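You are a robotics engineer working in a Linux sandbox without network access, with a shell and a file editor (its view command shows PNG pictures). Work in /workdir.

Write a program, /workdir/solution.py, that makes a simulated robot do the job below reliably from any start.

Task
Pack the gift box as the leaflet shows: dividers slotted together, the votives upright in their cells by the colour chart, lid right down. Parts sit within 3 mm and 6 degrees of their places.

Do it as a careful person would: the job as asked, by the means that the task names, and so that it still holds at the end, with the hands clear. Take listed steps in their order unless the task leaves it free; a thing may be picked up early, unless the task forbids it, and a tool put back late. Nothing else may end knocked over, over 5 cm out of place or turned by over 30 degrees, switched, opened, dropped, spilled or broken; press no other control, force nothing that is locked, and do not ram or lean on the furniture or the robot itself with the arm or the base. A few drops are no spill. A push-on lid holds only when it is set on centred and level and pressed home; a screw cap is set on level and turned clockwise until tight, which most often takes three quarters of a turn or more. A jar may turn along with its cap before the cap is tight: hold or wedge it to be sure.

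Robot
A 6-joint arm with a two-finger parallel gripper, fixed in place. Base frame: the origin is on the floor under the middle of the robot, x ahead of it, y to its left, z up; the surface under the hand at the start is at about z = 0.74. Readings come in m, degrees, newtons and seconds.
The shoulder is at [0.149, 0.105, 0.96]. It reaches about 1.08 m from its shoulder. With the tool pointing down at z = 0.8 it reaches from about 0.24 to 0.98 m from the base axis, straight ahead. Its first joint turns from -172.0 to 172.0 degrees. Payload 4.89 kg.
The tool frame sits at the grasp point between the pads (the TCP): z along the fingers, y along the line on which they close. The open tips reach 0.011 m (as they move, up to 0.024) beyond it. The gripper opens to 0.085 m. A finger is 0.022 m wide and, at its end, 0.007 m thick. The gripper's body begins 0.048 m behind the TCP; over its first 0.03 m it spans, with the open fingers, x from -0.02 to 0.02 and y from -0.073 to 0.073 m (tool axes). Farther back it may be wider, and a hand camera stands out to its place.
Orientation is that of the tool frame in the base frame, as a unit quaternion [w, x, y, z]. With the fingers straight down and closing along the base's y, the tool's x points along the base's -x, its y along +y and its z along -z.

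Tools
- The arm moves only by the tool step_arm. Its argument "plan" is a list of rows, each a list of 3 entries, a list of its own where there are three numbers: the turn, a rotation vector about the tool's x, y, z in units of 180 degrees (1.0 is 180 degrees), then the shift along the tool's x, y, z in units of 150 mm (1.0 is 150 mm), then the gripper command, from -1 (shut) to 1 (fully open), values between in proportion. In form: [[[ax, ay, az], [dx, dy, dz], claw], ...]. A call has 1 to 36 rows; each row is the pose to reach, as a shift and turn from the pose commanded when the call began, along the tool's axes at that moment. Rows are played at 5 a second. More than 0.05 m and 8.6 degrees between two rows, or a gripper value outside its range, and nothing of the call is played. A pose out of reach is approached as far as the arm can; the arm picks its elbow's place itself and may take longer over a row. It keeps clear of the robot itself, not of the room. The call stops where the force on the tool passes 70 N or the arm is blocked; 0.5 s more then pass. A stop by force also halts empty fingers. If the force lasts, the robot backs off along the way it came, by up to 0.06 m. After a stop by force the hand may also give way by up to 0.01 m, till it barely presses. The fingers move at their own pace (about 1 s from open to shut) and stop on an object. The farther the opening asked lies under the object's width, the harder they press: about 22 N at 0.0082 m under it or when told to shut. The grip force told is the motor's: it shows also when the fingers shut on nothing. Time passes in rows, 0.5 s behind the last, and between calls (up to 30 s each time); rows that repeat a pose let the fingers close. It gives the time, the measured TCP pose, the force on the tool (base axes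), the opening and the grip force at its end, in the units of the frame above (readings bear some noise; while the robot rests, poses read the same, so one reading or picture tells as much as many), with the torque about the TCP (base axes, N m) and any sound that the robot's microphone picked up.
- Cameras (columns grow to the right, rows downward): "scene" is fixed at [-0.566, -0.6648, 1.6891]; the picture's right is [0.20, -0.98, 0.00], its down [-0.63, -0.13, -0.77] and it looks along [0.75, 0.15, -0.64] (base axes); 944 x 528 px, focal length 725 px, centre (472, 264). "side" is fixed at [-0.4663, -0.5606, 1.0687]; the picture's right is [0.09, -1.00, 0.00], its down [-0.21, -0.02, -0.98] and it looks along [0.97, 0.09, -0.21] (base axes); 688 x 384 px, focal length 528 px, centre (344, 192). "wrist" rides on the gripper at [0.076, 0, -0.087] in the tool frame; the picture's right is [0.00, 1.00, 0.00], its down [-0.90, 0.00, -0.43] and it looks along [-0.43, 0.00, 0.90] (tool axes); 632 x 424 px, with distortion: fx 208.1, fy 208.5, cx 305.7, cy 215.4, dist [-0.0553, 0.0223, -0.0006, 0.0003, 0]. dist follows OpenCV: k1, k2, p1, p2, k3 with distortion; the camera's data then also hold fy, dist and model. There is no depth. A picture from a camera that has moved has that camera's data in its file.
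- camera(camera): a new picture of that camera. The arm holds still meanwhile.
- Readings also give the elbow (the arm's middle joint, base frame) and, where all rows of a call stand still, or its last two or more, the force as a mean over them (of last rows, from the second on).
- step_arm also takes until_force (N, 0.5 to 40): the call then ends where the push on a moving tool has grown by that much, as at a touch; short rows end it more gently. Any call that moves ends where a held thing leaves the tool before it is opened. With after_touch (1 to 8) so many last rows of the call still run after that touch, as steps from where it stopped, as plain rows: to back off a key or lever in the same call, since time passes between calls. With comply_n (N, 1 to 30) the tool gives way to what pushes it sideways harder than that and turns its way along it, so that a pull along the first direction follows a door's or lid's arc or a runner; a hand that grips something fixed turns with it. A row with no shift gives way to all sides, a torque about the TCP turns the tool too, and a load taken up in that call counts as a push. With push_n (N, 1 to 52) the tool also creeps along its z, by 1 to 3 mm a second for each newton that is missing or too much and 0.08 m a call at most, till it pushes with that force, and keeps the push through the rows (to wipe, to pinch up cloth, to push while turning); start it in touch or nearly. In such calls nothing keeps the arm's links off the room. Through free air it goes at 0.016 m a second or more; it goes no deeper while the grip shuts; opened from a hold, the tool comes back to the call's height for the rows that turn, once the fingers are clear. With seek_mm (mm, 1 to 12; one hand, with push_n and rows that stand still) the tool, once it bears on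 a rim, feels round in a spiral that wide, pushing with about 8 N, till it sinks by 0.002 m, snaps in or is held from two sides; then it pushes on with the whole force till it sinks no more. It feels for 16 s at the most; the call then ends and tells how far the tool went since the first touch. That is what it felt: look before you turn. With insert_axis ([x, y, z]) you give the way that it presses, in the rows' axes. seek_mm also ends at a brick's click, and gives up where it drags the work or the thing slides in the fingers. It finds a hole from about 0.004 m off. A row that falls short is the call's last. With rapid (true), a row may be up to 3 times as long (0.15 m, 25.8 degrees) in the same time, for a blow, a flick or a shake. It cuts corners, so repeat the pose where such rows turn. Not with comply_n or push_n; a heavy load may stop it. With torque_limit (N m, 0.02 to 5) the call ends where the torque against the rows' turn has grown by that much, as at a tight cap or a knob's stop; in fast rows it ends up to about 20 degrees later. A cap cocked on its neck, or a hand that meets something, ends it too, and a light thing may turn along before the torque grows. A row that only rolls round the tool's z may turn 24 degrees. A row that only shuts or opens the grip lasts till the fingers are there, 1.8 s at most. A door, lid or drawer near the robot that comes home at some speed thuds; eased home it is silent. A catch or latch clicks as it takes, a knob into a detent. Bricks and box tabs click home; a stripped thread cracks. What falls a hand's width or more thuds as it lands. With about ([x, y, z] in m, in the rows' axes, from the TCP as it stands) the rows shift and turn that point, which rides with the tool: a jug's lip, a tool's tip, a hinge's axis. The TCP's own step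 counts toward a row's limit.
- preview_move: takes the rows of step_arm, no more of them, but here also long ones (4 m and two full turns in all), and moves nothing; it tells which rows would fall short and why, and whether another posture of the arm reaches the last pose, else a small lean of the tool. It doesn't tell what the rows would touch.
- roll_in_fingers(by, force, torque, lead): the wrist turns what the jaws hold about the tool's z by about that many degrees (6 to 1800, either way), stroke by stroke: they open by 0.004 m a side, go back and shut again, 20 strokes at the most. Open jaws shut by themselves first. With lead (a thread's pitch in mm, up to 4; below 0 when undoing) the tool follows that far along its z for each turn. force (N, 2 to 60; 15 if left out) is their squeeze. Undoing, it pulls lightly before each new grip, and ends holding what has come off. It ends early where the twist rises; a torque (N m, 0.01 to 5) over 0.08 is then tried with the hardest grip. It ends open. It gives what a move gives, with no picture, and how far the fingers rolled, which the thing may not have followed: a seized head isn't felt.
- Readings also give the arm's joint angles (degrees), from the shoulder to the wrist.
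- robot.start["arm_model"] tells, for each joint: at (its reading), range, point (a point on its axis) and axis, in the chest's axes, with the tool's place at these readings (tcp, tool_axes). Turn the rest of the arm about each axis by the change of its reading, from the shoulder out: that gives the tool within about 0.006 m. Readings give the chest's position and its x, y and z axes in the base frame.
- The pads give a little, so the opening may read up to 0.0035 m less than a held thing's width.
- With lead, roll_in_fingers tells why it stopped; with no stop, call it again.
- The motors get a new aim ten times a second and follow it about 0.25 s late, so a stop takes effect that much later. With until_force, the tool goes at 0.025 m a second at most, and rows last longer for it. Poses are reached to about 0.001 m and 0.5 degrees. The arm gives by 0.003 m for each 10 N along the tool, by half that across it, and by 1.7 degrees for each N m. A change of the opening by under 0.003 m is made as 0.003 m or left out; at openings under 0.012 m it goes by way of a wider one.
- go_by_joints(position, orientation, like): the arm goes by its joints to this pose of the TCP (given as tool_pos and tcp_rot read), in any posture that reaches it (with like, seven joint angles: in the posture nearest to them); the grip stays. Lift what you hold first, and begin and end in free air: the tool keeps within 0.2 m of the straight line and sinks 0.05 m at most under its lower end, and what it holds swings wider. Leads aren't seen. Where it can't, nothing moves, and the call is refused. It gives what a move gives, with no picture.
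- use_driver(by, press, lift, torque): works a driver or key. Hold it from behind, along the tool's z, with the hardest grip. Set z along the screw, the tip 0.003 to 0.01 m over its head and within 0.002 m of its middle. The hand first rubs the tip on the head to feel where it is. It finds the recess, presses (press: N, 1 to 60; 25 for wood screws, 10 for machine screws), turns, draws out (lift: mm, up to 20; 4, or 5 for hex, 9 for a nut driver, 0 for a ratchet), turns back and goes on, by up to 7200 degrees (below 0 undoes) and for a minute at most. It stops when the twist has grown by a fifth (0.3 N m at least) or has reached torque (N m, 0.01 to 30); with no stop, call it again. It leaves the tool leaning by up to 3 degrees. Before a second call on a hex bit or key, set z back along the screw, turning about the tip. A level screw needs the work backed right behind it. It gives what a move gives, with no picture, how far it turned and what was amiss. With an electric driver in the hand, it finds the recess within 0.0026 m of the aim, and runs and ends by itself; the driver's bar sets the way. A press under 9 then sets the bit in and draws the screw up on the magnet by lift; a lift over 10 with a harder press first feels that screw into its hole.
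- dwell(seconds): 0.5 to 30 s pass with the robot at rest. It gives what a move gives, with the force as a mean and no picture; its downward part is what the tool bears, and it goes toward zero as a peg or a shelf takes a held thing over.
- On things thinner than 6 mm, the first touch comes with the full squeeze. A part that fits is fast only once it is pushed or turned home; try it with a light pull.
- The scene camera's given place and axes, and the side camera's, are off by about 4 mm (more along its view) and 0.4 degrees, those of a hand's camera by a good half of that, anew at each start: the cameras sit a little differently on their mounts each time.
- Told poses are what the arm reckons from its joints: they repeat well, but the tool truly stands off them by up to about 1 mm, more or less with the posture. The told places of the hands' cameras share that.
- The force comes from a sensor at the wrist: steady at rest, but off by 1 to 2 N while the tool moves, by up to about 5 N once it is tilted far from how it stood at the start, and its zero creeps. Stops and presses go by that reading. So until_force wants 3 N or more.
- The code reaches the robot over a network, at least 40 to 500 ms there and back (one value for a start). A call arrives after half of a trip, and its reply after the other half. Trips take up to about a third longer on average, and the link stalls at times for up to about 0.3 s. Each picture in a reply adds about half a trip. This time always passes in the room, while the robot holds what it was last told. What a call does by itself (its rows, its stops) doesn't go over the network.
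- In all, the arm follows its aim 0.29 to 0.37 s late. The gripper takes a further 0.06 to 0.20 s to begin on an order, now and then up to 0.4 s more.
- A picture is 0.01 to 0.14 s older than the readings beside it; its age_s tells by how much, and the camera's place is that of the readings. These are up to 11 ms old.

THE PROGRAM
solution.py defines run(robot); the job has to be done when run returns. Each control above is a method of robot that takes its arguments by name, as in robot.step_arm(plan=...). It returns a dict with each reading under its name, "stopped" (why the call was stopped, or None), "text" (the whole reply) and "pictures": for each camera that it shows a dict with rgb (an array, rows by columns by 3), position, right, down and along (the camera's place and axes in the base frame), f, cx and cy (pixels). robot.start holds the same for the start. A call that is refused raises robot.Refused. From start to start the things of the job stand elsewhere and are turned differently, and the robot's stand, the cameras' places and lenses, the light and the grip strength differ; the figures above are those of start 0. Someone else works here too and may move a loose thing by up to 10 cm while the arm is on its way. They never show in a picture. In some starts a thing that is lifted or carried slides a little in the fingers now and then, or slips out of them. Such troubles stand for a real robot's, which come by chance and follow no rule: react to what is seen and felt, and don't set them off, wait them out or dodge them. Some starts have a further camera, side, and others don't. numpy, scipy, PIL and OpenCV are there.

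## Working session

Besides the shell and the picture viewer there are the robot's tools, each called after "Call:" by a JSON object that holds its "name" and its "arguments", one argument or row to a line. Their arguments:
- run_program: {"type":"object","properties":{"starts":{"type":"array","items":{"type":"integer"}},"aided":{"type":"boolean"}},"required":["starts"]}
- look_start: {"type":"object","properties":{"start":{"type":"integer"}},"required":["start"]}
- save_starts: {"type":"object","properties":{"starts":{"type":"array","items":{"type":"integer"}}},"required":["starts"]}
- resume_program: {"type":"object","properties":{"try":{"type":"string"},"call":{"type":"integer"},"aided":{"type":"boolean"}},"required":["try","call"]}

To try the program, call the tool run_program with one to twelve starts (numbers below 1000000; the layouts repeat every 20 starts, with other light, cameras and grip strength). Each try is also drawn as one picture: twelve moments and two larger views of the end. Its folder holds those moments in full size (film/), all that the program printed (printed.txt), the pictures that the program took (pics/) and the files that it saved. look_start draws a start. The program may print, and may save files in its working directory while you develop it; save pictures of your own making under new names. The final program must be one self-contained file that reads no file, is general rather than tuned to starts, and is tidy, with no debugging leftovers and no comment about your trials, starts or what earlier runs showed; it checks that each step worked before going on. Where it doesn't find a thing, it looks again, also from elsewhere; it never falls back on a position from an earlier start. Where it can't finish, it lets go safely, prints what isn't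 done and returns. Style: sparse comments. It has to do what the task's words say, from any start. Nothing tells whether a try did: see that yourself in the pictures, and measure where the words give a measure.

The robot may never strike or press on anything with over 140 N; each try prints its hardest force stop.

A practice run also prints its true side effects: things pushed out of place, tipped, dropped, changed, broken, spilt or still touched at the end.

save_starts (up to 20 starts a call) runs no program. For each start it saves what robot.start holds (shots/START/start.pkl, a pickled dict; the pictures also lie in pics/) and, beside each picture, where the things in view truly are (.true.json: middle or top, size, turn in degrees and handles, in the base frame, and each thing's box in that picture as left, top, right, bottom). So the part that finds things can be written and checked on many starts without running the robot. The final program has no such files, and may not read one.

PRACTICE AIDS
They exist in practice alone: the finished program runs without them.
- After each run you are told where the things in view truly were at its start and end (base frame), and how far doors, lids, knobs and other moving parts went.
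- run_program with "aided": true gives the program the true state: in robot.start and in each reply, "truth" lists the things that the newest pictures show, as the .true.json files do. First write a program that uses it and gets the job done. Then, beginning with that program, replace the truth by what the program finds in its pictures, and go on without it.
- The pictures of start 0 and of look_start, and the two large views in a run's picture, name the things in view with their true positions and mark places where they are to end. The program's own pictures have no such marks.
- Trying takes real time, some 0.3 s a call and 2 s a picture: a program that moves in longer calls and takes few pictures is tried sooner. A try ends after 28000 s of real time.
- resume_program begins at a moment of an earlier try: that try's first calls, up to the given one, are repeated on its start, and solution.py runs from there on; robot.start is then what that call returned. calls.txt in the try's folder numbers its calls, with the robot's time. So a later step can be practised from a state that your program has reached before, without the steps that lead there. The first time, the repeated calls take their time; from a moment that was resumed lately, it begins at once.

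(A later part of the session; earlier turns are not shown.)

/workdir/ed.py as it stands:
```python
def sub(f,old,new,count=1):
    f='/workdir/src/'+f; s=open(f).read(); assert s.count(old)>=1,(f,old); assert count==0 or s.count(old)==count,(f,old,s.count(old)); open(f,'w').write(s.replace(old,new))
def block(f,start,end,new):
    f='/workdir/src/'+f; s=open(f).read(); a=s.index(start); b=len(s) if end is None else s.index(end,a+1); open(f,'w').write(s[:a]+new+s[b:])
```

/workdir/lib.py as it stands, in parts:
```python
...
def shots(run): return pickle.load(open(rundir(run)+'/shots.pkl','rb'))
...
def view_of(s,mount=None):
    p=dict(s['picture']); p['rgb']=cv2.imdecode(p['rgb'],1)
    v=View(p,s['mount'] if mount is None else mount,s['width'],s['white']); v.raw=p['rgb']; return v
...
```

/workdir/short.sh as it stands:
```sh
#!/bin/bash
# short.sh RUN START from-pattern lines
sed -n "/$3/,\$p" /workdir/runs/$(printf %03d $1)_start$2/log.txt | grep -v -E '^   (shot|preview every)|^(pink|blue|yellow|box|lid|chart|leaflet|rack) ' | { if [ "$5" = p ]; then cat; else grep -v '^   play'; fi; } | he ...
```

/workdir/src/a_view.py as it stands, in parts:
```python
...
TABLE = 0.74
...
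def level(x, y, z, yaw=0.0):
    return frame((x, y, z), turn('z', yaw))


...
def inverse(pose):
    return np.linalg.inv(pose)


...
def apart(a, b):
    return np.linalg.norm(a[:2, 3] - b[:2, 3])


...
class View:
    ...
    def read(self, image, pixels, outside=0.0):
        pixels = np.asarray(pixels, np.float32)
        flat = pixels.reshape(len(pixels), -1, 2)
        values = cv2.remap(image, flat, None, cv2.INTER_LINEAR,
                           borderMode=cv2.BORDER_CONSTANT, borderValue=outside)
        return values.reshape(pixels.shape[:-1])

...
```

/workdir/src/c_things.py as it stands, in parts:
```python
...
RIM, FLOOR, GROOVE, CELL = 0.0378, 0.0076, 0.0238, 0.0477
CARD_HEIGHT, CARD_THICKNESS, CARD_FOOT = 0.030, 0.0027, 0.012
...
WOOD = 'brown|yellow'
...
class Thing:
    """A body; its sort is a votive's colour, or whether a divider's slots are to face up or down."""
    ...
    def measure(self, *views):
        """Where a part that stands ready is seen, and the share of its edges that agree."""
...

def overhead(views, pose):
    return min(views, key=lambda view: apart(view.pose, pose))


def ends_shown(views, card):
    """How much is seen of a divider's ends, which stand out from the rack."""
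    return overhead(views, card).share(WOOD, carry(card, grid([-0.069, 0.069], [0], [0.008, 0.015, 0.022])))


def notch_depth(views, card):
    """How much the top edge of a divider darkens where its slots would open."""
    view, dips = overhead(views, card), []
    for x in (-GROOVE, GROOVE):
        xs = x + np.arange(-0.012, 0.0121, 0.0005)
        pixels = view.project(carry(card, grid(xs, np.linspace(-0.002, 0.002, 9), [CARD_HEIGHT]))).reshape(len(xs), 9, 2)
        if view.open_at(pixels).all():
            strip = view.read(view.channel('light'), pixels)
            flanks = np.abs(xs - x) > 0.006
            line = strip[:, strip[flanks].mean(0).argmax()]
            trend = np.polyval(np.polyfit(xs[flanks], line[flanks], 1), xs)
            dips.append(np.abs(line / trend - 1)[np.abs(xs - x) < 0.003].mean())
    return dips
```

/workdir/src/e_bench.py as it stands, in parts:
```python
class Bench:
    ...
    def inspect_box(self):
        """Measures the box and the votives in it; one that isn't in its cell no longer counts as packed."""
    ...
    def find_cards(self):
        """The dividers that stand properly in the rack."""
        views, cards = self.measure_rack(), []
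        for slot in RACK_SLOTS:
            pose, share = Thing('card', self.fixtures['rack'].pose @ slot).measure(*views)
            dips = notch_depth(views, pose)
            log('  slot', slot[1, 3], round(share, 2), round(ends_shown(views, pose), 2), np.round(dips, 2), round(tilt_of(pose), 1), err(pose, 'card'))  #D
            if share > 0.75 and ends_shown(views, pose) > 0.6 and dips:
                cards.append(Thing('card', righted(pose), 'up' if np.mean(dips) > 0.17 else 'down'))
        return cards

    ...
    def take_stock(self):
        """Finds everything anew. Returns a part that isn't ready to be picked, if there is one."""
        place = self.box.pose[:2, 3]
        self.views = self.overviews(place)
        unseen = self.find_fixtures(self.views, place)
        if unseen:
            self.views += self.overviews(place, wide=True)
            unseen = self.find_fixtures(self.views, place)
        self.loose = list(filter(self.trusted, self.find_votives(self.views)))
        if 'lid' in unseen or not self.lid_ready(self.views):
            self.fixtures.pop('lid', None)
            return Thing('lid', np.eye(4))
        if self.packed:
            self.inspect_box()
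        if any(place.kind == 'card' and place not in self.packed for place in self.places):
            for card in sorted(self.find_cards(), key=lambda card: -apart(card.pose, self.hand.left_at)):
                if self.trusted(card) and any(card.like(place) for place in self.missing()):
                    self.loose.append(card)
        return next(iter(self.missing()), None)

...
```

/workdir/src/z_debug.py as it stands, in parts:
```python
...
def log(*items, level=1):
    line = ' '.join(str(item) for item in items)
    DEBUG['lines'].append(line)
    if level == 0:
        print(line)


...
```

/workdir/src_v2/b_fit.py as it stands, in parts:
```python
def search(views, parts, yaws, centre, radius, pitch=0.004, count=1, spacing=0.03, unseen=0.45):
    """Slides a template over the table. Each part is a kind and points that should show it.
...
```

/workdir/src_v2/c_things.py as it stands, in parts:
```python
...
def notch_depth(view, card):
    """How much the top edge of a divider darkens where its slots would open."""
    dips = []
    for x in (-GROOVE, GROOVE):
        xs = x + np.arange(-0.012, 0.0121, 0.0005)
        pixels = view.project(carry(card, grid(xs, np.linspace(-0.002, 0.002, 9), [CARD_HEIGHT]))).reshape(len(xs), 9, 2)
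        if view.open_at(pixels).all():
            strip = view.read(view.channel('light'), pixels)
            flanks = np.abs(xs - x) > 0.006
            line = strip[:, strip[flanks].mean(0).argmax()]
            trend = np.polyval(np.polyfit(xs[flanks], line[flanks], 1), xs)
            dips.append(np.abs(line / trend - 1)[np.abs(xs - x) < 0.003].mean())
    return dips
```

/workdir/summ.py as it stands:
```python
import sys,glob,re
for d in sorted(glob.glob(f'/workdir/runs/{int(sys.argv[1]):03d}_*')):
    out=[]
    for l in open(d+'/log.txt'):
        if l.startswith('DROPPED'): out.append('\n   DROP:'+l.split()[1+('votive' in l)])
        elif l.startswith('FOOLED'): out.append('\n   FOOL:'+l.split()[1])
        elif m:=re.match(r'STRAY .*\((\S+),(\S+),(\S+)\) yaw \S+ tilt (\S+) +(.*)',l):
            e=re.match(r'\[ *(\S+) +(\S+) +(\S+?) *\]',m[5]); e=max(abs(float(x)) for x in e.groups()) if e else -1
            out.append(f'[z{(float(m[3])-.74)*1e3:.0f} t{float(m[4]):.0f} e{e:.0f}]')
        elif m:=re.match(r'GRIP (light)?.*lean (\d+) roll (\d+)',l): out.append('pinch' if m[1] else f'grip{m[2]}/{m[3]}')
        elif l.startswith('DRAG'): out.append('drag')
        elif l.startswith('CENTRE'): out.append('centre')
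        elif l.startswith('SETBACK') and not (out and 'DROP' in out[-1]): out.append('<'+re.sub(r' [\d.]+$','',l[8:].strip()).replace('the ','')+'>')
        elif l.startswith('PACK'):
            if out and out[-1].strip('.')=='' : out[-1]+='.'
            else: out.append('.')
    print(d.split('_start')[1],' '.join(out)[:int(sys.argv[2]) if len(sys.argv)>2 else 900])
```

Call:
{"name": "run_program", "arguments": {
  "starts": [44,47,48,54],
  "aided": true
}}

```text
start 44: the program ran to its end; ended at 119 s after 74 calls; force stops 0; side effects: none; picture: runs/023_start44/film.png
truly, at the start (base frame, m): gift box middle [0.434, -0.297, 0.76], turned -125.0 degrees; card divider middle [0.514, -0.117, 0.767], turned -109.0 degrees; card divider middle [0.552, -0.13, 0.767], turned -109.0 degrees; card divider middle [0.589, -0.143, 0.767], turned -109.0 degrees; card divider middle [0.627, -0.157, 0.767], turned -109.0 degrees; votive middle [0.242, -0.399, 0.768], turned 104.0 degrees; votive middle [0.312, -0.42, 0.768], turned 49.0 degrees; votive middle [0.463, -0.462, 0.768], turned 144.0 degrees; votive middle [0.19, -0.479, 0.768], turned -88.0 degrees; votive middle [0.373, -0.516, 0.768], turned 71.0 degrees; votive middle [0.345, -0.588, 0.768], turned 110.0 degrees; votive middle [0.104, -0.514, 0.768], turned 29.0 degrees; votive middle [0.167, -0.597, 0.768], turned 142.0 degrees; votive middle [0.264, -0.568, 0.768], turned 53.0 degrees; gift lid middle [0.783, -0.022, 0.782], turned -78.0 degrees; leaflet middle [0.735, -0.409, 0.873], turned -133.0 degrees
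truly, at the end (base frame, m): gift box middle [0.434, -0.297, 0.76], turned -125.0 degrees; card divider middle [0.514, -0.118, 0.767], turned -109.0 degrees; card divider middle [0.552, -0.13, 0.767], turned -109.0 degrees; card divider middle [0.589, -0.143, 0.767], turned -109.0 degrees; card divider middle [0.627, -0.157, 0.767], turned -109.0 degrees; votive middle [0.242, -0.399, 0.768], turned 104.0 degrees; votive middle [0.312, -0.42, 0.768], turned 49.0 degrees; votive middle [0.463, -0.462, 0.768], turned 144.0 degrees; votive middle [0.19, -0.479, 0.768], turned -88.0 degrees; votive middle [0.373, -0.516, 0.768], turned 71.0 degrees; votive middle [0.345, -0.588, 0.768], turned 110.0 degrees; votive middle [0.104, -0.514, 0.768], turned 29.0 degrees; votive middle [0.167, -0.597, 0.768], turned 142.0 degrees; votive middle [0.264, -0.568, 0.768], turned 53.0 degrees; gift lid middle [0.783, -0.022, 0.782], turned -78.0 degrees; divider rack middle [0.571, -0.137, 0.751], turned -109.0 degrees
all is ready again

start 47: the program ran to its end; ended at 334 s after 212 calls; force stops 0; side effects: none; picture: runs/023_start47/film.png
truly, at the start (base frame, m): gift box middle [0.587, -0.408, 0.76], turned -133.0 degrees; card divider middle [0.692, -0.235, 0.767], turned -147.0 degrees; card divider middle [0.714, -0.268, 0.767], turned -147.0 degrees; card divider middle [0.736, -0.302, 0.767], turned -147.0 degrees; card divider middle [0.758, -0.335, 0.767], turned -147.0 degrees; votive middle [0.424, -0.36, 0.768], turned -87.0 degrees; votive middle [0.408, -0.458, 0.768], turned -26.0 degrees; votive middle [0.536, -0.547, 0.768], turned -55.0 degrees; votive middle [0.307, -0.507, 0.768], turned -31.0 degrees; votive middle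 [0.403, -0.574, 0.768], turned 115.0 degrees; votive middle [0.486, -0.63, 0.768], turned -161.0 degrees; votive middle [0.233, -0.68, 0.768], turned 128.0 degrees; votive middle [0.342, -0.661, 0.768], turned -176.0 degrees; votive middle [0.403, -0.731, 0.768], turned 132.0 degrees; gift lid middle [0.96, -0.19, 0.782], turned -132.0 degrees
truly, at the end (base frame, m): gift box middle [0.587, -0.408, 0.76], turned -133.0 degrees; card divider middle [0.691, -0.234, 0.767], turned -147.0 degrees; card divider middle [0.714, -0.268, 0.767], turned -147.0 degrees; card divider middle [0.735, -0.3, 0.767], turned -147.0 degrees; card divider middle [0.757, -0.333, 0.767], turned -147.0 degrees; votive middle [0.424, -0.36, 0.768], turned -87.0 degrees; votive middle [0.408, -0.458, 0.768], turned -26.0 degrees; votive middle [0.536, -0.547, 0.768], turned -55.0 degrees; votive middle [0.307, -0.507, 0.768], turned -31.0 degrees; votive middle [0.403, -0.574, 0.768], turned 115.0 degrees; votive middle [0.486, -0.63, 0.768], turned -161.0 degrees; votive middle [0.233, -0.68, 0.768], turned 128.0 degrees; votive middle [0.342, -0.661, 0.768], turned -176.0 degrees; votive middle [0.403, -0.731, 0.768], turned 132.0 degrees; gift lid middle [0.963, -0.192, 0.782], turned -132.0 degrees; divider rack middle [0.724, -0.283, 0.751], turned -147.0 degrees
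all is ready again

start 48: the program ran to its end; ended at 505 s after 253 calls; force stops 0; side effects: none; picture: runs/023_start48/film.png
truly, at the start (base frame, m): gift box middle [0.354, -0.313, 0.76], turned -2.0 degrees; card divider middle [0.465, -0.115, 0.767], turned -127.0 degrees; card divider middle [0.497, -0.139, 0.767], turned -127.0 degrees; card divider middle [0.529, -0.163, 0.767], turned -127.0 degrees; card divider middle [0.561, -0.187, 0.767], turned -127.0 degrees; votive middle [0.202, -0.376, 0.768], turned 47.0 degrees; votive middle [0.241, -0.461, 0.768], turned -165.0 degrees; votive middle [0.309, -0.507, 0.768], turned 4.0 degrees; votive middle [0.141, -0.414, 0.768], turned -168.0 degrees; votive middle [0.25, -0.577, 0.768], turned -116.0 degrees; votive middle [0.332, -0.626, 0.768], turned 21.0 degrees; votive middle [0.177, -0.514, 0.768], turned 10.0 degrees; votive middle [0.084, -0.476, 0.768], turned 59.0 degrees; votive middle [0.122, -0.552, 0.768], turned 134.0 degrees; gift lid middle [0.775, -0.075, 0.782], turned 142.0 degrees; colour chart middle [0.29, -0.767, 0.809], turned -139.0 degrees
truly, at the end (base frame, m): gift box middle [0.353, -0.314, 0.76], turned -3.0 degrees; card divider middle [0.378, -0.316, 0.763], turned 87.0 degrees; card divider middle [0.499, -0.14, 0.767], turned -127.0 degrees; card divider middle [0.531, -0.164, 0.767], turned -127.0 degrees; card divider middle [0.562, -0.188, 0.767], turned -127.0 degrees; votive middle [0.202, -0.376, 0.768], turned 47.0 degrees; votive middle [0.241, -0.461, 0.768], turned -165.0 degrees; votive middle [0.309, -0.507, 0.768], turned 4.0 degrees; votive middle [0.141, -0.414, 0.768], turned -168.0 degrees; votive middle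 [0.25, -0.577, 0.768], turned -116.0 degrees; votive middle [0.332, -0.626, 0.768], turned 21.0 degrees; votive middle [0.177, -0.514, 0.768], turned 10.0 degrees; votive middle [0.084, -0.476, 0.768], turned 59.0 degrees; votive middle [0.122, -0.552, 0.768], turned 134.0 degrees; gift lid middle [0.78, -0.078, 0.782], turned 143.0 degrees; divider rack middle [0.515, -0.152, 0.751], turned -127.0 degrees
all is ready again

start 54: the program ran to its end; ended at 281 s after 174 calls; force stops 0; side effects: none; picture: runs/023_start54/film.png
truly, at the start (base frame, m): gift box middle [0.361, -0.398, 0.76], turned 72.0 degrees; card divider middle [0.489, -0.224, 0.767], turned -106.0 degrees; card divider middle [0.527, -0.236, 0.767], turned -106.0 degrees; card divider middle [0.566, -0.247, 0.767], turned -106.0 degrees; card divider middle [0.604, -0.258, 0.767], turned -106.0 degrees; votive middle [0.168, -0.424, 0.768], turned 56.0 degrees; votive middle [0.225, -0.488, 0.768], turned 29.0 degrees; votive middle [0.298, -0.637, 0.768], turned -129.0 degrees; votive middle [0.093, -0.545, 0.768], turned 21.0 degrees; votive middle [0.286, -0.543, 0.768], turned 137.0 degrees; votive middle [0.216, -0.577, 0.768], turned 65.0 degrees; votive middle [0.089, -0.676, 0.768], turned -96.0 degrees; votive middle [0.161, -0.656, 0.768], turned -53.0 degrees; votive middle [0.192, -0.746, 0.768], turned -73.0 degrees; gift lid middle [0.756, -0.073, 0.782], turned -167.0 degrees
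truly, at the end (base frame, m): gift box middle [0.361, -0.398, 0.76], turned 72.0 degrees; card divider middle [0.489, -0.224, 0.767], turned -106.0 degrees; card divider middle [0.527, -0.236, 0.767], turned -106.0 degrees; card divider middle [0.566, -0.247, 0.767], turned -106.0 degrees; card divider middle [0.604, -0.258, 0.767], turned -106.0 degrees; votive middle [0.168, -0.424, 0.768], turned 56.0 degrees; votive middle [0.225, -0.488, 0.768], turned 29.0 degrees; votive middle [0.298, -0.637, 0.768], turned -129.0 degrees; votive middle [0.093, -0.545, 0.768], turned 21.0 degrees; votive middle [0.286, -0.543, 0.768], turned 137.0 degrees; votive middle [0.216, -0.577, 0.768], turned 65.0 degrees; votive middle [0.089, -0.676, 0.768], turned -96.0 degrees; votive middle [0.161, -0.656, 0.768], turned -53.0 degrees; votive middle [0.192, -0.746, 0.768], turned -73.0 degrees; gift lid middle [0.756, -0.073, 0.782], turned -167.0 degrees; divider rack middle [0.546, -0.241, 0.751], turned -106.0 degrees
all is ready again
```

```bash
cd /workdir && python3 summ.py 23
```

```text
44 . 
   DROP:divider . 
   DROP:divider
47 . <box is not where it was> . 
   DROP:divider . 
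   DROP:divider [z23 t92 e0] pinch [z65 t90 e1] grip50/40
48 . 
   DROP:divider [z14 t91 e1] pinch [z65 t90 e1] grip50/40 .. 
   DROP:divider [z23 t0 e1] grip0/0
54 . 
   DROP:divider [z23 t1 e2] grip1/0 . 
   DROP:divider [z22 t0 e1] grip0/0
```

```bash
cd /workdir && ./short.sh 23 47 calibrated 45 n 200 | grep -v option
```

```text
calibrated [ 0.89 -0.97 -1.87] [-0.13 -0.08 -0.04] (0.5871,-0.4075,0.7403) yaw 46.92 tilt 0.0 [1.   1.   1.   0.95] #10 [truth-est [-0.1 -0.5 -0.3] yaw 0.1 tilt 0]
  refit rack 0.48 shift [0.9 3.4 0. ] 3.35 #16 [truth-est [ 0.1 -0.4  0. ] yaw -0.3 tilt 0]
  slot -0.06 1.0 1.0 [0.05 0.04] 0.6 #16 [truth-est [ 0.1 -0.2  0. ] yaw -0.4 tilt 180]
  slot -0.02 1.0 0.97 [0.01 0.01] 0.2 #16 [truth-est [ 0.1 -0.7 -0. ] yaw -0.4 tilt 180]
  slot 0.02 0.98 1.0 [0.39 0.4 ] 0.1 #16 [truth-est [ 0.2 -0.2 -0.1] yaw -0.3 tilt 0]
  slot 0.06 1.0 1.0 [0.3 0.3] 0.3 #16 [truth-est [ 0.3 -0.7 -0.1] yaw -0.3 tilt 0]
PACK divider (slots up)
  sight divider (slots up) 1.0 [0.1 0.1 0. ] 0.6 #17 [truth-est [ 0.2 -0.8 -0.1] yaw -0.4 tilt 0]
  sight divider (slots up) 1.0 [ 0.1 -0.1 -0. ] 0.2 #18 [truth-est [ 0.1 -0.8 -0.1] yaw -0.4 tilt 0]
  grip 0.0024 28.1
  refit box 0.28 shift [-0.4 -0.5  0.2] 0.56 #19 [truth-est [ 0.4 -0.  -0.2] yaw 4.4 tilt 0]
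SETBACK the box is not where it was 73.0
  refit rack 0.53 shift [-0.2  0.2  0. ] 0.05 #22 [truth-est [ 0.3 -0.6  0. ] yaw -0.4 tilt 0]
  bare [1.0, 0.96, 1.0, 0.0]
  held 1.0 [ 0.5 -0.1  0. ] [-0.   -0.   -0.05] #23 [truth-est [-0.4 -0.8  0.2] yaw -0.3 tilt 0]
   pressed -0.1 [-0.6, 0.5, 6.8]
  seated [ 0.1 -0.1  0.2] [-0.6, 0.5, 6.8]
  refit rack 0.48 shift [ 0.2 -0.1  0. ] -2.64 #29 [truth-est [ 0.1 -0.5  0. ] yaw -0.4 tilt 0]
  slot -0.06 1.0 1.0 [0.04 0.02] 0.4 #29 [truth-est [ 0.3 -0.2 -0. ] yaw -0.5 tilt 180]
  slot -0.02 1.0 1.0 [0.02 0.01] 0.4 #29 [truth-est [ 0.3 -0.7 -0.1] yaw -0.4 tilt 180]
  slot 0.02 1.0 1.0 [0.24 0.2 ] 0.0 #29 [truth-est [ 0.2 -0.2 -0. ] yaw -0.4 tilt 0]
  slot 0.06 1.0 0.92 [0.36 0.33] 0.1 #29 [truth-est [ 0.6 -0.9 -0. ] yaw 0.2 tilt 0]
PACK divider (slots up)
  sight divider (slots up) 1.0 [-0.3  0.4 -0. ] 0.4 #30 [truth-est [ 0.8 -1.2  0. ] yaw 0.2 tilt 0]
  sight divider (slots up) 1.0 [ 0.4 -0.4 -0. ] 0.3 #31 [truth-est [ 0.4 -0.9  0. ] yaw 0.2 tilt 0]
  grip 0.0024 28.1
DROPPED divider (slots up) 0.07 136.6
SETBACK the divider (slots up) slipped out of the fingers
  refit rack 0.47 shift [-0.4  1.   0. ] -2.37 #37 [truth-est [-0.4 -0.5  0. ] yaw 0.4 tilt 0]
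  slot -0.06 1.0 1.0 [0.02 0.01] 0.3 #37 [truth-est [ 0.5 -0.5 -0.1] yaw 0.3 tilt 180]
  slot -0.02 1.0 1.0 [0.01 0.01] 0.4 #37 [truth-est [ 0.7 -0.7 -0.1] yaw 0.3 tilt 180]
  slot 0.02 1.0 1.0 [0.21 0.27] 0.0 #37 [truth-est [-0.1 -1.1 -0.2] yaw 0.3 tilt 0]
  slot 0.06 1.0 0.94 [0.25 0.33] 0.1 #37 [truth-est [ 0.8 -1.1 -0.1] yaw 0.0 tilt 0]
PACK divider (slots up)
  sight divider (slots up) 1.0 [-0.  0.  0.] 0.0 #38 [truth-est [ 0.8 -1.  -0.1] yaw 0.0 tilt 0]
  sight divider (slots up) 1.0 [ 0.3  0.  -0. ] 0.5 #39 [truth-est [ 0.6 -1.2 -0.1] yaw 0.0 tilt 0]
  grip 0.0024 28.2
DROPPED divider (slots up) 0.2 172.2
SETBACK the divider (slots up) slipped out of the fingers
  refit rack 0.46 shift [-0.2  0.3  0. ] -2.73 #45 [truth-est [-0.2 -0.8  0. ] yaw -0.3 tilt 0]
  slot -0.06 1.0 1.0 [0.03 0.02] 0.4 #45 [truth-est [-0.  -0.6 -0. ] yaw 0.4 tilt 180]
  slot -0.02 1.0 1.0 [0.01 0.01] 0.7 #45 [truth-est [-0.1 -0.9 -0.2] yaw -0.5 tilt 180]
  slot 0.02 1.0 1.0 [0.31 0.33] 9.1 #45 [truth-est [ 0.1 -0.9  0.1] yaw -0.4 tilt 10]
  slot 0.06 0.08 0.5 [0.01 0.04] 0.4 #45 [truth-est [-30.8 -20.3  -4. ] yaw -14.6 tilt 92]
  stray density 0.54 0.611 -0.276
```

```bash
cd /workdir && cat > t30.py <<'E'
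from lib import *
import re
rows=[]
for d in sorted(glob.glob('runs/023_*')+glob.glob('runs/021_*')+glob.glob('runs/02[4-9]_*')):
    S=pickle.load(open(d+'/shots.pkl','rb')); L=open(d+'/log.txt').read().split('\n')
    n=0
    for i,l in enumerate(L):
        if l.startswith('  refit rack') and L[i+1].startswith('  slot') and n<3:
            n+=1
            k=int(re.search(r'#(\d+)',l)[1]); m=3 if '021' not in d else 2
            views=[view_of(s) for s in S[k-m+1:k+1]]
            for t in S[k]['truth']:
                if t['name']=='card divider' and abs(t['centre'][2]-.767)<.0011 and (t['tilt']<12 or t['tilt']>168):
                    pose,share=Thing('card',level(*t['centre'][:2],TABLE+CARD_FOOT,t['yaw'])).measure(*views)
                    if share<.75: continue
                    for v in views:
                        dd=notch_depth([v],pose); e=inverse(pose)@v.pose[:,3]
                        if dd: rows.append((t['tilt']<90,abs(np.degrees(np.arctan2(e[1],e[2]-.03))),np.mean(dd),len(rows) if v is views[0] else rows[-1][3]))
R=np.array(rows,float)
for a in range(0,50,4):
    s=(R[:,1]>=a)&(R[:,1]<a+4)
    u,dn=R[s&(R[:,0]==1),2],R[s&(R[:,0]==0),2]
    print(a,len(u),np.round(np.percentile(u,[0,20,50]),2) if len(u) else '',len(dn),np.round(np.percentile(dn,[50,90,100]),2) if len(dn) else '')
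E
python3 t30.py
```

```text
0 12 [0.31 0.31 0.32] 12 [0.01 0.02 0.02]
4 1 [0.42 0.42 0.42] 0 
8 19 [0.21 0.25 0.37] 3 [0.01 0.03 0.03]
12 10 [0.2  0.23 0.29] 9 [0.02 0.04 0.04]
16 1 [0.48 0.48 0.48] 1 [0.03 0.03 0.03]
20 9 [0.3  0.34 0.37] 11 [0.02 0.03 0.04]
24 6 [0.29 0.35 0.42] 10 [0.02 0.03 0.03]
28 10 [0.24 0.29 0.35] 12 [0.03 0.05 0.06]
32 6 [0.31 0.32 0.33] 8 [0.02 0.03 0.03]
36 1 [0.37 0.37 0.37] 11 [0.01 0.03 0.06]
40 0  10 [0.02 0.04 0.07]
44 2 [0.29 0.3  0.3 ] 14 [0.01 0.02 0.02]
48 0  7 [0.01 0.01 0.01]
```

```bash
cd /workdir && python3 - <<'E'
import sys; sys.path.insert(0,'/workdir')
from ed import *
sub('c_things.py','''def overhead(views, pose):
    return min(views, key=lambda view: apart(view.pose, pose))


''','')
sub('c_things.py','''    return overhead(views, card).share(WOOD''','''    overhead = min(views, key=lambda view: apart(view.pose, card))
    return overhead.share(WOOD''')
sub('c_things.py','''    view, dips = overhead(views, card), []
    for x in (-GROOVE, GROOVE):
''','''    dips = []
    for view, x in itertools.product(views, (-GROOVE, GROOVE)):
''')
sub('e_bench.py',"np.mean(dips) > 0.17","np.mean(dips) > 0.12")
sub('e_bench.py','''        if self.packed:
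            self.inspect_box()
''','''        self.inspect_box()
''')
E
sed -i 's/d=np.mean(\[float(x) for x in m\[3\].split()\]); add(.dip up. if d>.17/d=np.mean([float(x) for x in m[3].split()]); add("dip up" if d>.12/' stats.py
echo '{"drop": [["card",0.7,0.05,0.3],["card",0.7,0.1,0.6],["card",0.7,0.1,1.0]], "stop": true}' > dev.json; python3 build.py
```

```text
1772 lines
```

Call:
{"name": "run_program", "arguments": {
  "starts": [40,41,42,43,45,46],
  "aided": true
}}

```text
start 40: the program ran to its end; ended at 990 s after 556 calls; force stops 0; side effects: none; picture: runs/024_start40/film.png
truly, at the start (base frame, m): gift box middle [0.46, -0.407, 0.76], turned -144.0 degrees; card divider middle [0.534, -0.214, 0.767], turned -118.0 degrees; card divider middle [0.569, -0.233, 0.767], turned -118.0 degrees; card divider middle [0.604, -0.252, 0.767], turned -118.0 degrees; card divider middle [0.64, -0.271, 0.767], turned -118.0 degrees; votive middle [0.305, -0.37, 0.768], turned -127.0 degrees; votive middle [0.328, -0.479, 0.768], turned 71.0 degrees; votive middle [0.443, -0.618, 0.768], turned 114.0 degrees; votive middle [0.244, -0.547, 0.768], turned 35.0 degrees; votive middle [0.316, -0.596, 0.768], turned 55.0 degrees; votive middle [0.271, -0.66, 0.768], turned -171.0 degrees; votive middle [0.165, -0.565, 0.768], turned 159.0 degrees; votive middle [0.207, -0.697, 0.768], turned 175.0 degrees; votive middle [0.327, -0.752, 0.768], turned 95.0 degrees; gift lid middle [0.841, -0.164, 0.782], turned 123.0 degrees
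truly, at the end (base frame, m): gift box middle [0.46, -0.407, 0.76], turned -144.0 degrees; card divider middle [0.536, -0.218, 0.767], turned -115.0 degrees; card divider middle [0.735, -0.094, 0.741], turned 26.0 degrees; card divider middle [0.606, -0.251, 0.767], turned -115.0 degrees; card divider middle [0.643, -0.267, 0.767], turned -115.0 degrees; votive middle [0.305, -0.37, 0.768], turned -127.0 degrees; votive middle [0.328, -0.479, 0.768], turned 71.0 degrees; votive middle [0.443, -0.618, 0.768], turned 114.0 degrees; votive middle [0.244, -0.547, 0.768], turned 35.0 degrees; votive middle [0.316, -0.596, 0.768], turned 55.0 degrees; votive middle [0.271, -0.66, 0.768], turned -171.0 degrees; votive middle [0.165, -0.565, 0.768], turned 159.0 degrees; votive middle [0.207, -0.697, 0.768], turned 175.0 degrees; votive middle [0.327, -0.752, 0.768], turned 95.0 degrees; gift lid middle [0.844, -0.169, 0.782], turned 123.0 degrees; divider rack middle [0.59, -0.243, 0.751], turned -115.0 degrees
Giving up after too many setbacks. Not in place: a divider (slots up), a divider (slots up), a divider (slots down), a divider (slots down), a pink votive, a pink votive, a pink votive, a blue votive, a blue votive, a blue votive, a yellow votive, a yellow votive, a yellow votive, the lid.

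start 41: the program crashed; ended at 594 s after 402 calls; force stops 0; side effects: none; picture: runs/024_start41/film.png
truly, at the start (base frame, m): gift box middle [0.373, -0.367, 0.76], turned 72.0 degrees; card divider middle [0.516, -0.163, 0.767], turned -153.0 degrees; card divider middle [0.534, -0.198, 0.767], turned -153.0 degrees; card divider middle [0.553, -0.234, 0.767], turned -153.0 degrees; card divider middle [0.571, -0.269, 0.767], turned -153.0 degrees; votive middle [0.199, -0.425, 0.768], turned -139.0 degrees; votive middle [0.435, -0.526, 0.768], turned 1.0 degrees; votive middle [0.397, -0.609, 0.768], turned -118.0 degrees; votive middle [0.138, -0.523, 0.768], turned 17.0 degrees; votive middle [0.247, -0.557, 0.768], turned 148.0 degrees; votive middle [0.199, -0.613, 0.768], turned -98.0 degrees; votive middle [0.068, -0.745, 0.768], turned 64.0 degrees; votive middle [0.157, -0.703, 0.768], turned 175.0 degrees; votive middle [0.32, -0.764, 0.768], turned -25.0 degrees; gift lid middle [0.702, -0.037, 0.782], turned 86.0 degrees; divider rack middle [0.544, -0.216, 0.751], turned -153.0 degrees
truly, at the end (base frame, m): gift box middle [0.373, -0.367, 0.76], turned 72.0 degrees; card divider middle [0.494, -0.192, 0.763], turned -151.0 degrees; card divider middle [0.531, -0.195, 0.767], turned -155.0 degrees; card divider middle [0.55, -0.233, 0.767], turned -154.0 degrees; card divider middle [0.568, -0.269, 0.767], turned -154.0 degrees; votive middle [0.199, -0.425, 0.768], turned -139.0 degrees; votive middle [0.435, -0.526, 0.768], turned 1.0 degrees; votive middle [0.397, -0.609, 0.768], turned -118.0 degrees; votive middle [0.138, -0.523, 0.768], turned 17.0 degrees; votive middle [0.247, -0.557, 0.768],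 turned 148.0 degrees; votive middle [0.199, -0.613, 0.768], turned -98.0 degrees; votive middle [0.068, -0.745, 0.768], turned 64.0 degrees; votive middle [0.157, -0.703, 0.768], turned 175.0 degrees; votive middle [0.32, -0.764, 0.768], turned -25.0 degrees; gift lid middle [0.702, -0.037, 0.782], turned 86.0 degrees; divider rack middle [0.541, -0.214, 0.751], turned -155.0 degrees
Traceback (most recent call last):
  File "solution.py", line 1636, in run
    if job.attempt():
       ~~~~~~~~~~~^^
  File "solution.py", line 1607, in attempt
    stray = self.take_stock()
  File "solution.py", line 1000, in take_stock
    for card in sorted(self.find_cards(), key=lambda card: -apart(card.pose, self.hand.left_at)):
                       ~~~~~~~~~~~~~~~^^
  File "solution.py", line 946, in find_cards
    pose, share = Thing('card', self.fixtures['rack'].pose @ slot).measure(*views)
                  ~~~~~~~~~~~~~~~~~~~~~~~~~~~~~~~~~~~~~~~~~~~~~~~~~~~~~~~~^^^^^^^^
  File "solution.py", line 505, in measure
    fits = [fit(views, card_end_edges, start, (0.01, 0.003, 0.0002, 0.05, 0, 0.02)) for start in starts]
            ~~~^^^^^^^^^^^^^^^^^^^^^^^^^^^^^^^^^^^^^^^^^^^^^^^^^^^^^^^^^^^^^^^^^^^^
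  File "solution.py", line 325, in fit
    traced = [(view,) + trace(view, now, edges, reach) for view in views for edges in model(view, now)]
                        ~~~~~^^^^^^^^^^^^^^^^^^^^^^^^^
  File "solution.py", line 290, in trace
    seen = view.open_at((pixels[:, None] + np.array([-2, 2])[:, None] * normal[:, None])).all(1)
           ~~~~~~~~~~~~^^^^^^^^^^^^^^^^^^^^^^^^^^^^^^^^^^^^^^^^^^^^^^^^^^^^^^^^^^^^^^^^^^
  File "solution.py", line 204, in open_at
    return self.read(np.float32(self.hidden == 0), pixels) > 0.99
           ~~~~~~~~~^^^^^^^^^^^^^^^^^^^^^^^^^^^^^^^^^^^^^^
  File "solution.py", line 186, in read
    flat = pixels.reshape(len(pixels), -1, 2)
ValueError: cannot reshape array of size 0 into shape (0,newaxis,2)

start 42: the program ran to its end; ended at 472 s after 277 calls; force stops 0; side effects: none; picture: runs/024_start42/film.png
truly, at the start (base frame, m): gift box middle [0.518, -0.307, 0.76], turned -137.0 degrees; card divider middle [0.643, -0.144, 0.767], turned -147.0 degrees; card divider middle [0.665, -0.177, 0.767], turned -147.0 degrees; card divider middle [0.687, -0.211, 0.767], turned -147.0 degrees; card divider middle [0.709, -0.244, 0.767], turned -147.0 degrees; votive middle [0.398, -0.21, 0.768], turned 24.0 degrees; votive middle [0.399, -0.438, 0.768], turned 43.0 degrees; votive middle [0.472, -0.499, 0.768], turned 42.0 degrees; votive middle [0.331, -0.317, 0.768], turned -162.0 degrees; votive middle [0.308, -0.483, 0.768], turned 38.0 degrees; votive middle [0.352, -0.55, 0.768], turned -42.0 degrees; votive middle [0.189, -0.421, 0.768], turned -96.0 degrees; votive middle [0.258, -0.588, 0.768], turned -155.0 degrees; votive middle [0.378, -0.621, 0.768], turned 123.0 degrees; gift lid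 middle [0.856, -0.055, 0.782], turned -86.0 degrees
truly, at the end (base frame, m): gift box middle [0.518, -0.307, 0.76], turned -137.0 degrees; card divider middle [0.644, -0.143, 0.767], turned -147.0 degrees; card divider middle [0.665, -0.177, 0.767], turned -147.0 degrees; card divider middle [0.687, -0.21, 0.767], turned -147.0 degrees; card divider middle [0.709, -0.244, 0.767], turned -147.0 degrees; votive middle [0.398, -0.21, 0.768], turned 24.0 degrees; votive middle [0.399, -0.438, 0.768], turned 43.0 degrees; votive middle [0.472, -0.499, 0.768], turned 42.0 degrees; votive middle [0.331, -0.317, 0.768], turned -162.0 degrees; votive middle [0.308, -0.483, 0.768], turned 38.0 degrees; votive middle [0.352, -0.55, 0.768], turned -42.0 degrees; votive middle [0.189, -0.421, 0.768], turned -96.0 degrees; votive middle [0.258, -0.588, 0.768], turned -155.0 degrees; votive middle [0.378, -0.621, 0.768], turned 123.0 degrees; gift lid middle [0.856, -0.055, 0.782], turned -86.0 degrees; leaflet middle [0.739, -0.449, 0.873], turned -133.0 degrees
all is ready again

start 43: the program crashed; ended at 90 s after 56 calls; force stops 0; side effects: none; picture: runs/024_start43/film.png
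truly, at the start (base frame, m): gift box middle [0.453, -0.311, 0.76], turned -135.0 degrees; card divider middle [0.588, -0.191, 0.767], turned -138.0 degrees; card divider middle [0.614, -0.221, 0.767], turned -138.0 degrees; card divider middle [0.641, -0.251, 0.767], turned -138.0 degrees; card divider middle [0.667, -0.281, 0.767], turned -138.0 degrees; votive middle [0.223, -0.393, 0.768], turned 136.0 degrees; votive middle [0.35, -0.239, 0.768], turned 78.0 degrees; votive middle [0.449, -0.483, 0.768], turned -91.0 degrees; votive middle [0.189, -0.445, 0.768], turned -46.0 degrees; votive middle [0.344, -0.453, 0.768], turned -34.0 degrees; votive middle [0.286, -0.52, 0.768], turned -159.0 degrees; votive middle [0.159, -0.601, 0.768], turned 148.0 degrees; votive middle [0.115, -0.495, 0.768], turned 18.0 degrees; votive middle [0.234, -0.673, 0.768], turned 133.0 degrees; gift lid middle [0.775, -0.011, 0.782], turned 111.0 degrees; divider rack middle [0.627, -0.236, 0.751], turned -138.0 degrees
truly, at the end (base frame, m): gift box middle [0.453, -0.311, 0.76], turned -135.0 degrees; card divider middle [0.553, -0.191, 0.757], turned 175.0 degrees; card divider middle [0.614, -0.221, 0.767], turned -139.0 degrees; card divider middle [0.641, -0.251, 0.767], turned -139.0 degrees; card divider middle [0.667, -0.281, 0.767], turned -139.0 degrees; votive middle [0.223, -0.393, 0.768], turned 136.0 degrees; votive middle [0.35, -0.239, 0.768], turned 78.0 degrees; votive middle [0.449, -0.483, 0.768], turned -91.0 degrees; votive middle [0.189, -0.445, 0.768], turned -46.0 degrees; votive middle [0.344, -0.453, 0.768], turned -34.0 degrees; votive middle [0.286, -0.52, 0.768], turned -159.0 degrees; votive middle [0.159, -0.601, 0.768], turned 148.0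 degrees; votive middle [0.115, -0.495, 0.768], turned 18.0 degrees; votive middle [0.234, -0.673, 0.768], turned 133.0 degrees; gift lid middle [0.775, -0.011, 0.782], turned 111.0 degrees; divider rack middle [0.627, -0.236, 0.751], turned -138.0 degrees
Traceback (most recent call last):
  File "solution.py", line 1636, in run
    if job.attempt():
       ~~~~~~~~~~~^^
  File "solution.py", line 1607, in attempt
    stray = self.take_stock()
  File "solution.py", line 1000, in take_stock
    for card in sorted(self.find_cards(), key=lambda card: -apart(card.pose, self.hand.left_at)):
                       ~~~~~~~~~~~~~~~^^
  File "solution.py", line 946, in find_cards
    pose, share = Thing('card', self.fixtures['rack'].pose @ slot).measure(*views)
                  ~~~~~~~~~~~~~~~~~~~~~~~~~~~~~~~~~~~~~~~~~~~~~~~~~~~~~~~~^^^^^^^^
  File "solution.py", line 505, in measure
    fits = [fit(views, card_end_edges, start, (0.01, 0.003, 0.0002, 0.05, 0, 0.02)) for start in starts]
            ~~~^^^^^^^^^^^^^^^^^^^^^^^^^^^^^^^^^^^^^^^^^^^^^^^^^^^^^^^^^^^^^^^^^^^^
  File "solution.py", line 325, in fit
    traced = [(view,) + trace(view, now, edges, reach) for view in views for edges in model(view, now)]
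                        ~~~~~^^^^^^^^^^^^^^^^^^^^^^^^^
  File "solution.py", line 290, in trace
    seen = view.open_at((pixels[:, None] + np.array([-2, 2])[:, None] * normal[:, None])).all(1)
           ~~~~~~~~~~~~^^^^^^^^^^^^^^^^^^^^^^^^^^^^^^^^^^^^^^^^^^^^^^^^^^^^^^^^^^^^^^^^^^
  File "solution.py", line 204, in open_at
    return self.read(np.float32(self.hidden == 0), pixels) > 0.99
           ~~~~~~~~~^^^^^^^^^^^^^^^^^^^^^^^^^^^^^^^^^^^^^^
  File "solution.py", line 186, in read
    flat = pixels.reshape(len(pixels), -1, 2)
ValueError: cannot reshape array of size 0 into shape (0,newaxis,2)

start 45: the program ran to its end; ended at 698 s after 425 calls; force stops 0; side effects: none; picture: runs/024_start45/film.png
truly, at the start (base frame, m): gift box middle [0.461, -0.317, 0.76], turned 30.0 degrees; card divider middle [0.506, -0.051, 0.767], turned -142.0 degrees; card divider middle [0.531, -0.083, 0.767], turned -142.0 degrees; card divider middle [0.556, -0.114, 0.767], turned -142.0 degrees; card divider middle [0.58, -0.146, 0.767], turned -142.0 degrees; votive middle [0.207, -0.359, 0.768], turned 46.0 degrees; votive middle [0.32, -0.456, 0.768], turned 55.0 degrees; votive middle [0.421, -0.492, 0.768], turned -92.0 degrees; votive middle [0.154, -0.433, 0.768], turned 54.0 degrees; votive middle [0.271, -0.341, 0.768], turned 42.0 degrees; votive middle [0.386, -0.558, 0.768], turned 76.0 degrees; votive middle [0.081, -0.567, 0.768], turned -12.0 degrees; votive middle [0.182, -0.551, 0.768], turned 172.0 degrees; votive middle [0.258, -0.655, 0.768], turned -86.0 degrees; gift lid middle [0.815, -0.091, 0.782], turned -140.0 degrees; divider rack middle [0.543, -0.098, 0.751], turned -142.0 degrees
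truly, at the end (base frame, m): gift box middle [0.461, -0.317, 0.76], turned 30.0 degrees; card divider middle [0.472, -0.337, 0.763], turned -150.0 degrees; card divider middle [0.531, -0.082, 0.767], turned -142.0 degrees; card divider middle [0.555, -0.113, 0.767], turned -142.0 degrees; card divider middle [0.58, -0.145, 0.767], turned -142.0 degrees; votive middle [0.207, -0.359, 0.768], turned 46.0 degrees; votive middle [0.32, -0.456, 0.768], turned 55.0 degrees; votive middle [0.421, -0.492, 0.768], turned -92.0 degrees; votive middle [0.154, -0.433, 0.768], turned 54.0 degrees; votive middle [0.271, -0.341, 0.768], turned 42.0 degrees; votive middle [0.386, -0.558, 0.768], turned 76.0 degrees; votive middle [0.081, -0.567, 0.768], turned -12.0 degrees; votive middle [0.182, -0.551, 0.768], turned 172.0 degrees; votive middle [0.258, -0.655, 0.768], turned -86.0 degrees; gift lid middle [0.815, -0.091, 0.782], turned -140.0 degrees; divider rack middle [0.543, -0.098, 0.751], turned -142.0 degrees
all is ready again

start 46: the program crashed; ended at 61 s after 33 calls; force stops 0; side effects: none; picture: runs/024_start46/film.png
truly, at the start (base frame, m): gift box middle [0.504, -0.424, 0.76], turned 64.0 degrees; card divider middle [0.65, -0.224, 0.767], turned -152.0 degrees; card divider middle [0.669, -0.26, 0.767], turned -152.0 degrees; card divider middle [0.688, -0.295, 0.767], turned -152.0 degrees; card divider middle [0.707, -0.33, 0.767], turned -152.0 degrees; votive middle [0.314, -0.46, 0.768], turned -20.0 degrees; votive middle [0.441, -0.568, 0.768], turned 55.0 degrees; votive middle [0.484, -0.62, 0.768], turned -48.0 degrees; votive middle [0.236, -0.505, 0.768], turned 142.0 degrees; votive middle [0.375, -0.524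, 0.768], turned 75.0 degrees; votive middle [0.427, -0.739, 0.768], turned -103.0 degrees; votive middle [0.233, -0.599, 0.768], turned 148.0 degrees; votive middle [0.242, -0.731, 0.768], turned 166.0 degrees; votive middle [0.353, -0.692, 0.768], turned 90.0 degrees; gift lid middle [0.858, -0.113, 0.782], turned -99.0 degrees; divider rack middle [0.678, -0.277, 0.751], turned -152.0 degrees
truly, at the end (base frame, m): gift box middle [0.504, -0.424, 0.76], turned 64.0 degrees; card divider middle [0.65, -0.224, 0.767], turned -152.0 degrees; card divider middle [0.669, -0.26, 0.767], turned -152.0 degrees; card divider middle [0.688, -0.295, 0.767], turned -152.0 degrees; card divider middle [0.707, -0.33, 0.767], turned -152.0 degrees; votive middle [0.314, -0.46, 0.768], turned -20.0 degrees; votive middle [0.441, -0.568, 0.768], turned 55.0 degrees; votive middle [0.484, -0.62, 0.768], turned -48.0 degrees; votive middle [0.236, -0.505, 0.768], turned 142.0 degrees; votive middle [0.375, -0.524, 0.768], turned 75.0 degrees; votive middle [0.427, -0.739, 0.768], turned -103.0 degrees; votive middle [0.233, -0.599, 0.768], turned 148.0 degrees; votive middle [0.242, -0.731, 0.768], turned 166.0 degrees; votive middle [0.353, -0.692, 0.768], turned 90.0 degrees; gift lid middle [0.858, -0.113, 0.782], turned -99.0 degrees; divider rack middle [0.678, -0.277, 0.751], turned -152.0 degrees
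Traceback (most recent call last):
  File "solution.py", line 1636, in run
    if job.attempt():
       ~~~~~~~~~~~^^
  File "solution.py", line 1607, in attempt
    stray = self.take_stock()
  File "solution.py", line 1000, in take_stock
    for card in sorted(self.find_cards(), key=lambda card: -apart(card.pose, self.hand.left_at)):
                       ~~~~~~~~~~~~~~~^^
  File "solution.py", line 946, in find_cards
    pose, share = Thing('card', self.fixtures['rack'].pose @ slot).measure(*views)
                  ~~~~~~~~~~~~~~~~~~~~~~~~~~~~~~~~~~~~~~~~~~~~~~~~~~~~~~~~^^^^^^^^
  File "solution.py", line 505, in measure
    fits = [fit(views, card_end_edges, start, (0.01, 0.003, 0.0002, 0.05, 0, 0.02)) for start in starts]
            ~~~^^^^^^^^^^^^^^^^^^^^^^^^^^^^^^^^^^^^^^^^^^^^^^^^^^^^^^^^^^^^^^^^^^^^
  File "solution.py", line 325, in fit
    traced = [(view,) + trace(view, now, edges, reach) for view in views for edges in model(view, now)]
                        ~~~~~^^^^^^^^^^^^^^^^^^^^^^^^^
  File "solution.py", line 290, in trace
    seen = view.open_at((pixels[:, None] + np.array([-2, 2])[:, None] * normal[:, None])).all(1)
           ~~~~~~~~~~~~^^^^^^^^^^^^^^^^^^^^^^^^^^^^^^^^^^^^^^^^^^^^^^^^^^^^^^^^^^^^^^^^^^
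  File "solution.py", line 204, in open_at
    return self.read(np.float32(self.hidden == 0), pixels) > 0.99
           ~~~~~~~~~^^^^^^^^^^^^^^^^^^^^^^^^^^^^^^^^^^^^^^
  File "solution.py", line 186, in read
    flat = pixels.reshape(len(pixels), -1, 2)
ValueError: cannot reshape array of size 0 into shape (0,newaxis,2)
```

```bash
cd /workdir && python3 summ.py 24
```

```text
40 . 
   DROP:divider . 
   DROP:divider [z30 t98 e1] pinch [z65 t90 e1] grip50/40 <divider did not go down> <divider did not go down> <divider did not go down> <divider did not go down> <divider did not go down> <divider did not go down> <divider did not go down> <divider did not go down> <divider did not go down> <divider did not go down> <divider did not go down> <divider did not go down> <divider did not go down> <divider did not go down> <divider did not go down> <divider did not go down> <divider did not go down> <divider did not go down> <divider did not go down> <divider did not go down> <divider did not go down> <divider did not go down> <divider did not go down> <divider did not go down> <divider did not go down> <divider did not go down> <divider did not go down>
41 . 
   DROP:divider [z23 t88 e1] grip49/40 <divider did not go down> <divider did not go down> <divider did not go down> [z11 t0 e1] grip0/0 <divider (slots up) was not found> [z12 t1 e1] grip1/0 . 
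   DROP:divider [z29 t93 e6] pinch <divider (slots up) slipped out of fingers> [z28 t92 e5] pinch <divider (slots up) slipped out of fingers>
42 . 
   DROP:divider [z22 t0 e0] grip1/0 . 
   DROP:divider [z22 t0 e1] grip0/0 . 
   DROP:divider [z34 t21 e1] grip21/0
43 . 
   DROP:divider
45 . 
   DROP:divider [z23 t2 e1] grip2/0 [z12 t1 e1] grip1/0 .. 
   DROP:divider [z22 t8 e1] grip8/0 . 
   DROP:divider [z20 t10 e1] grip10/0 [z12 t1 e0] grip1/0
46 
```

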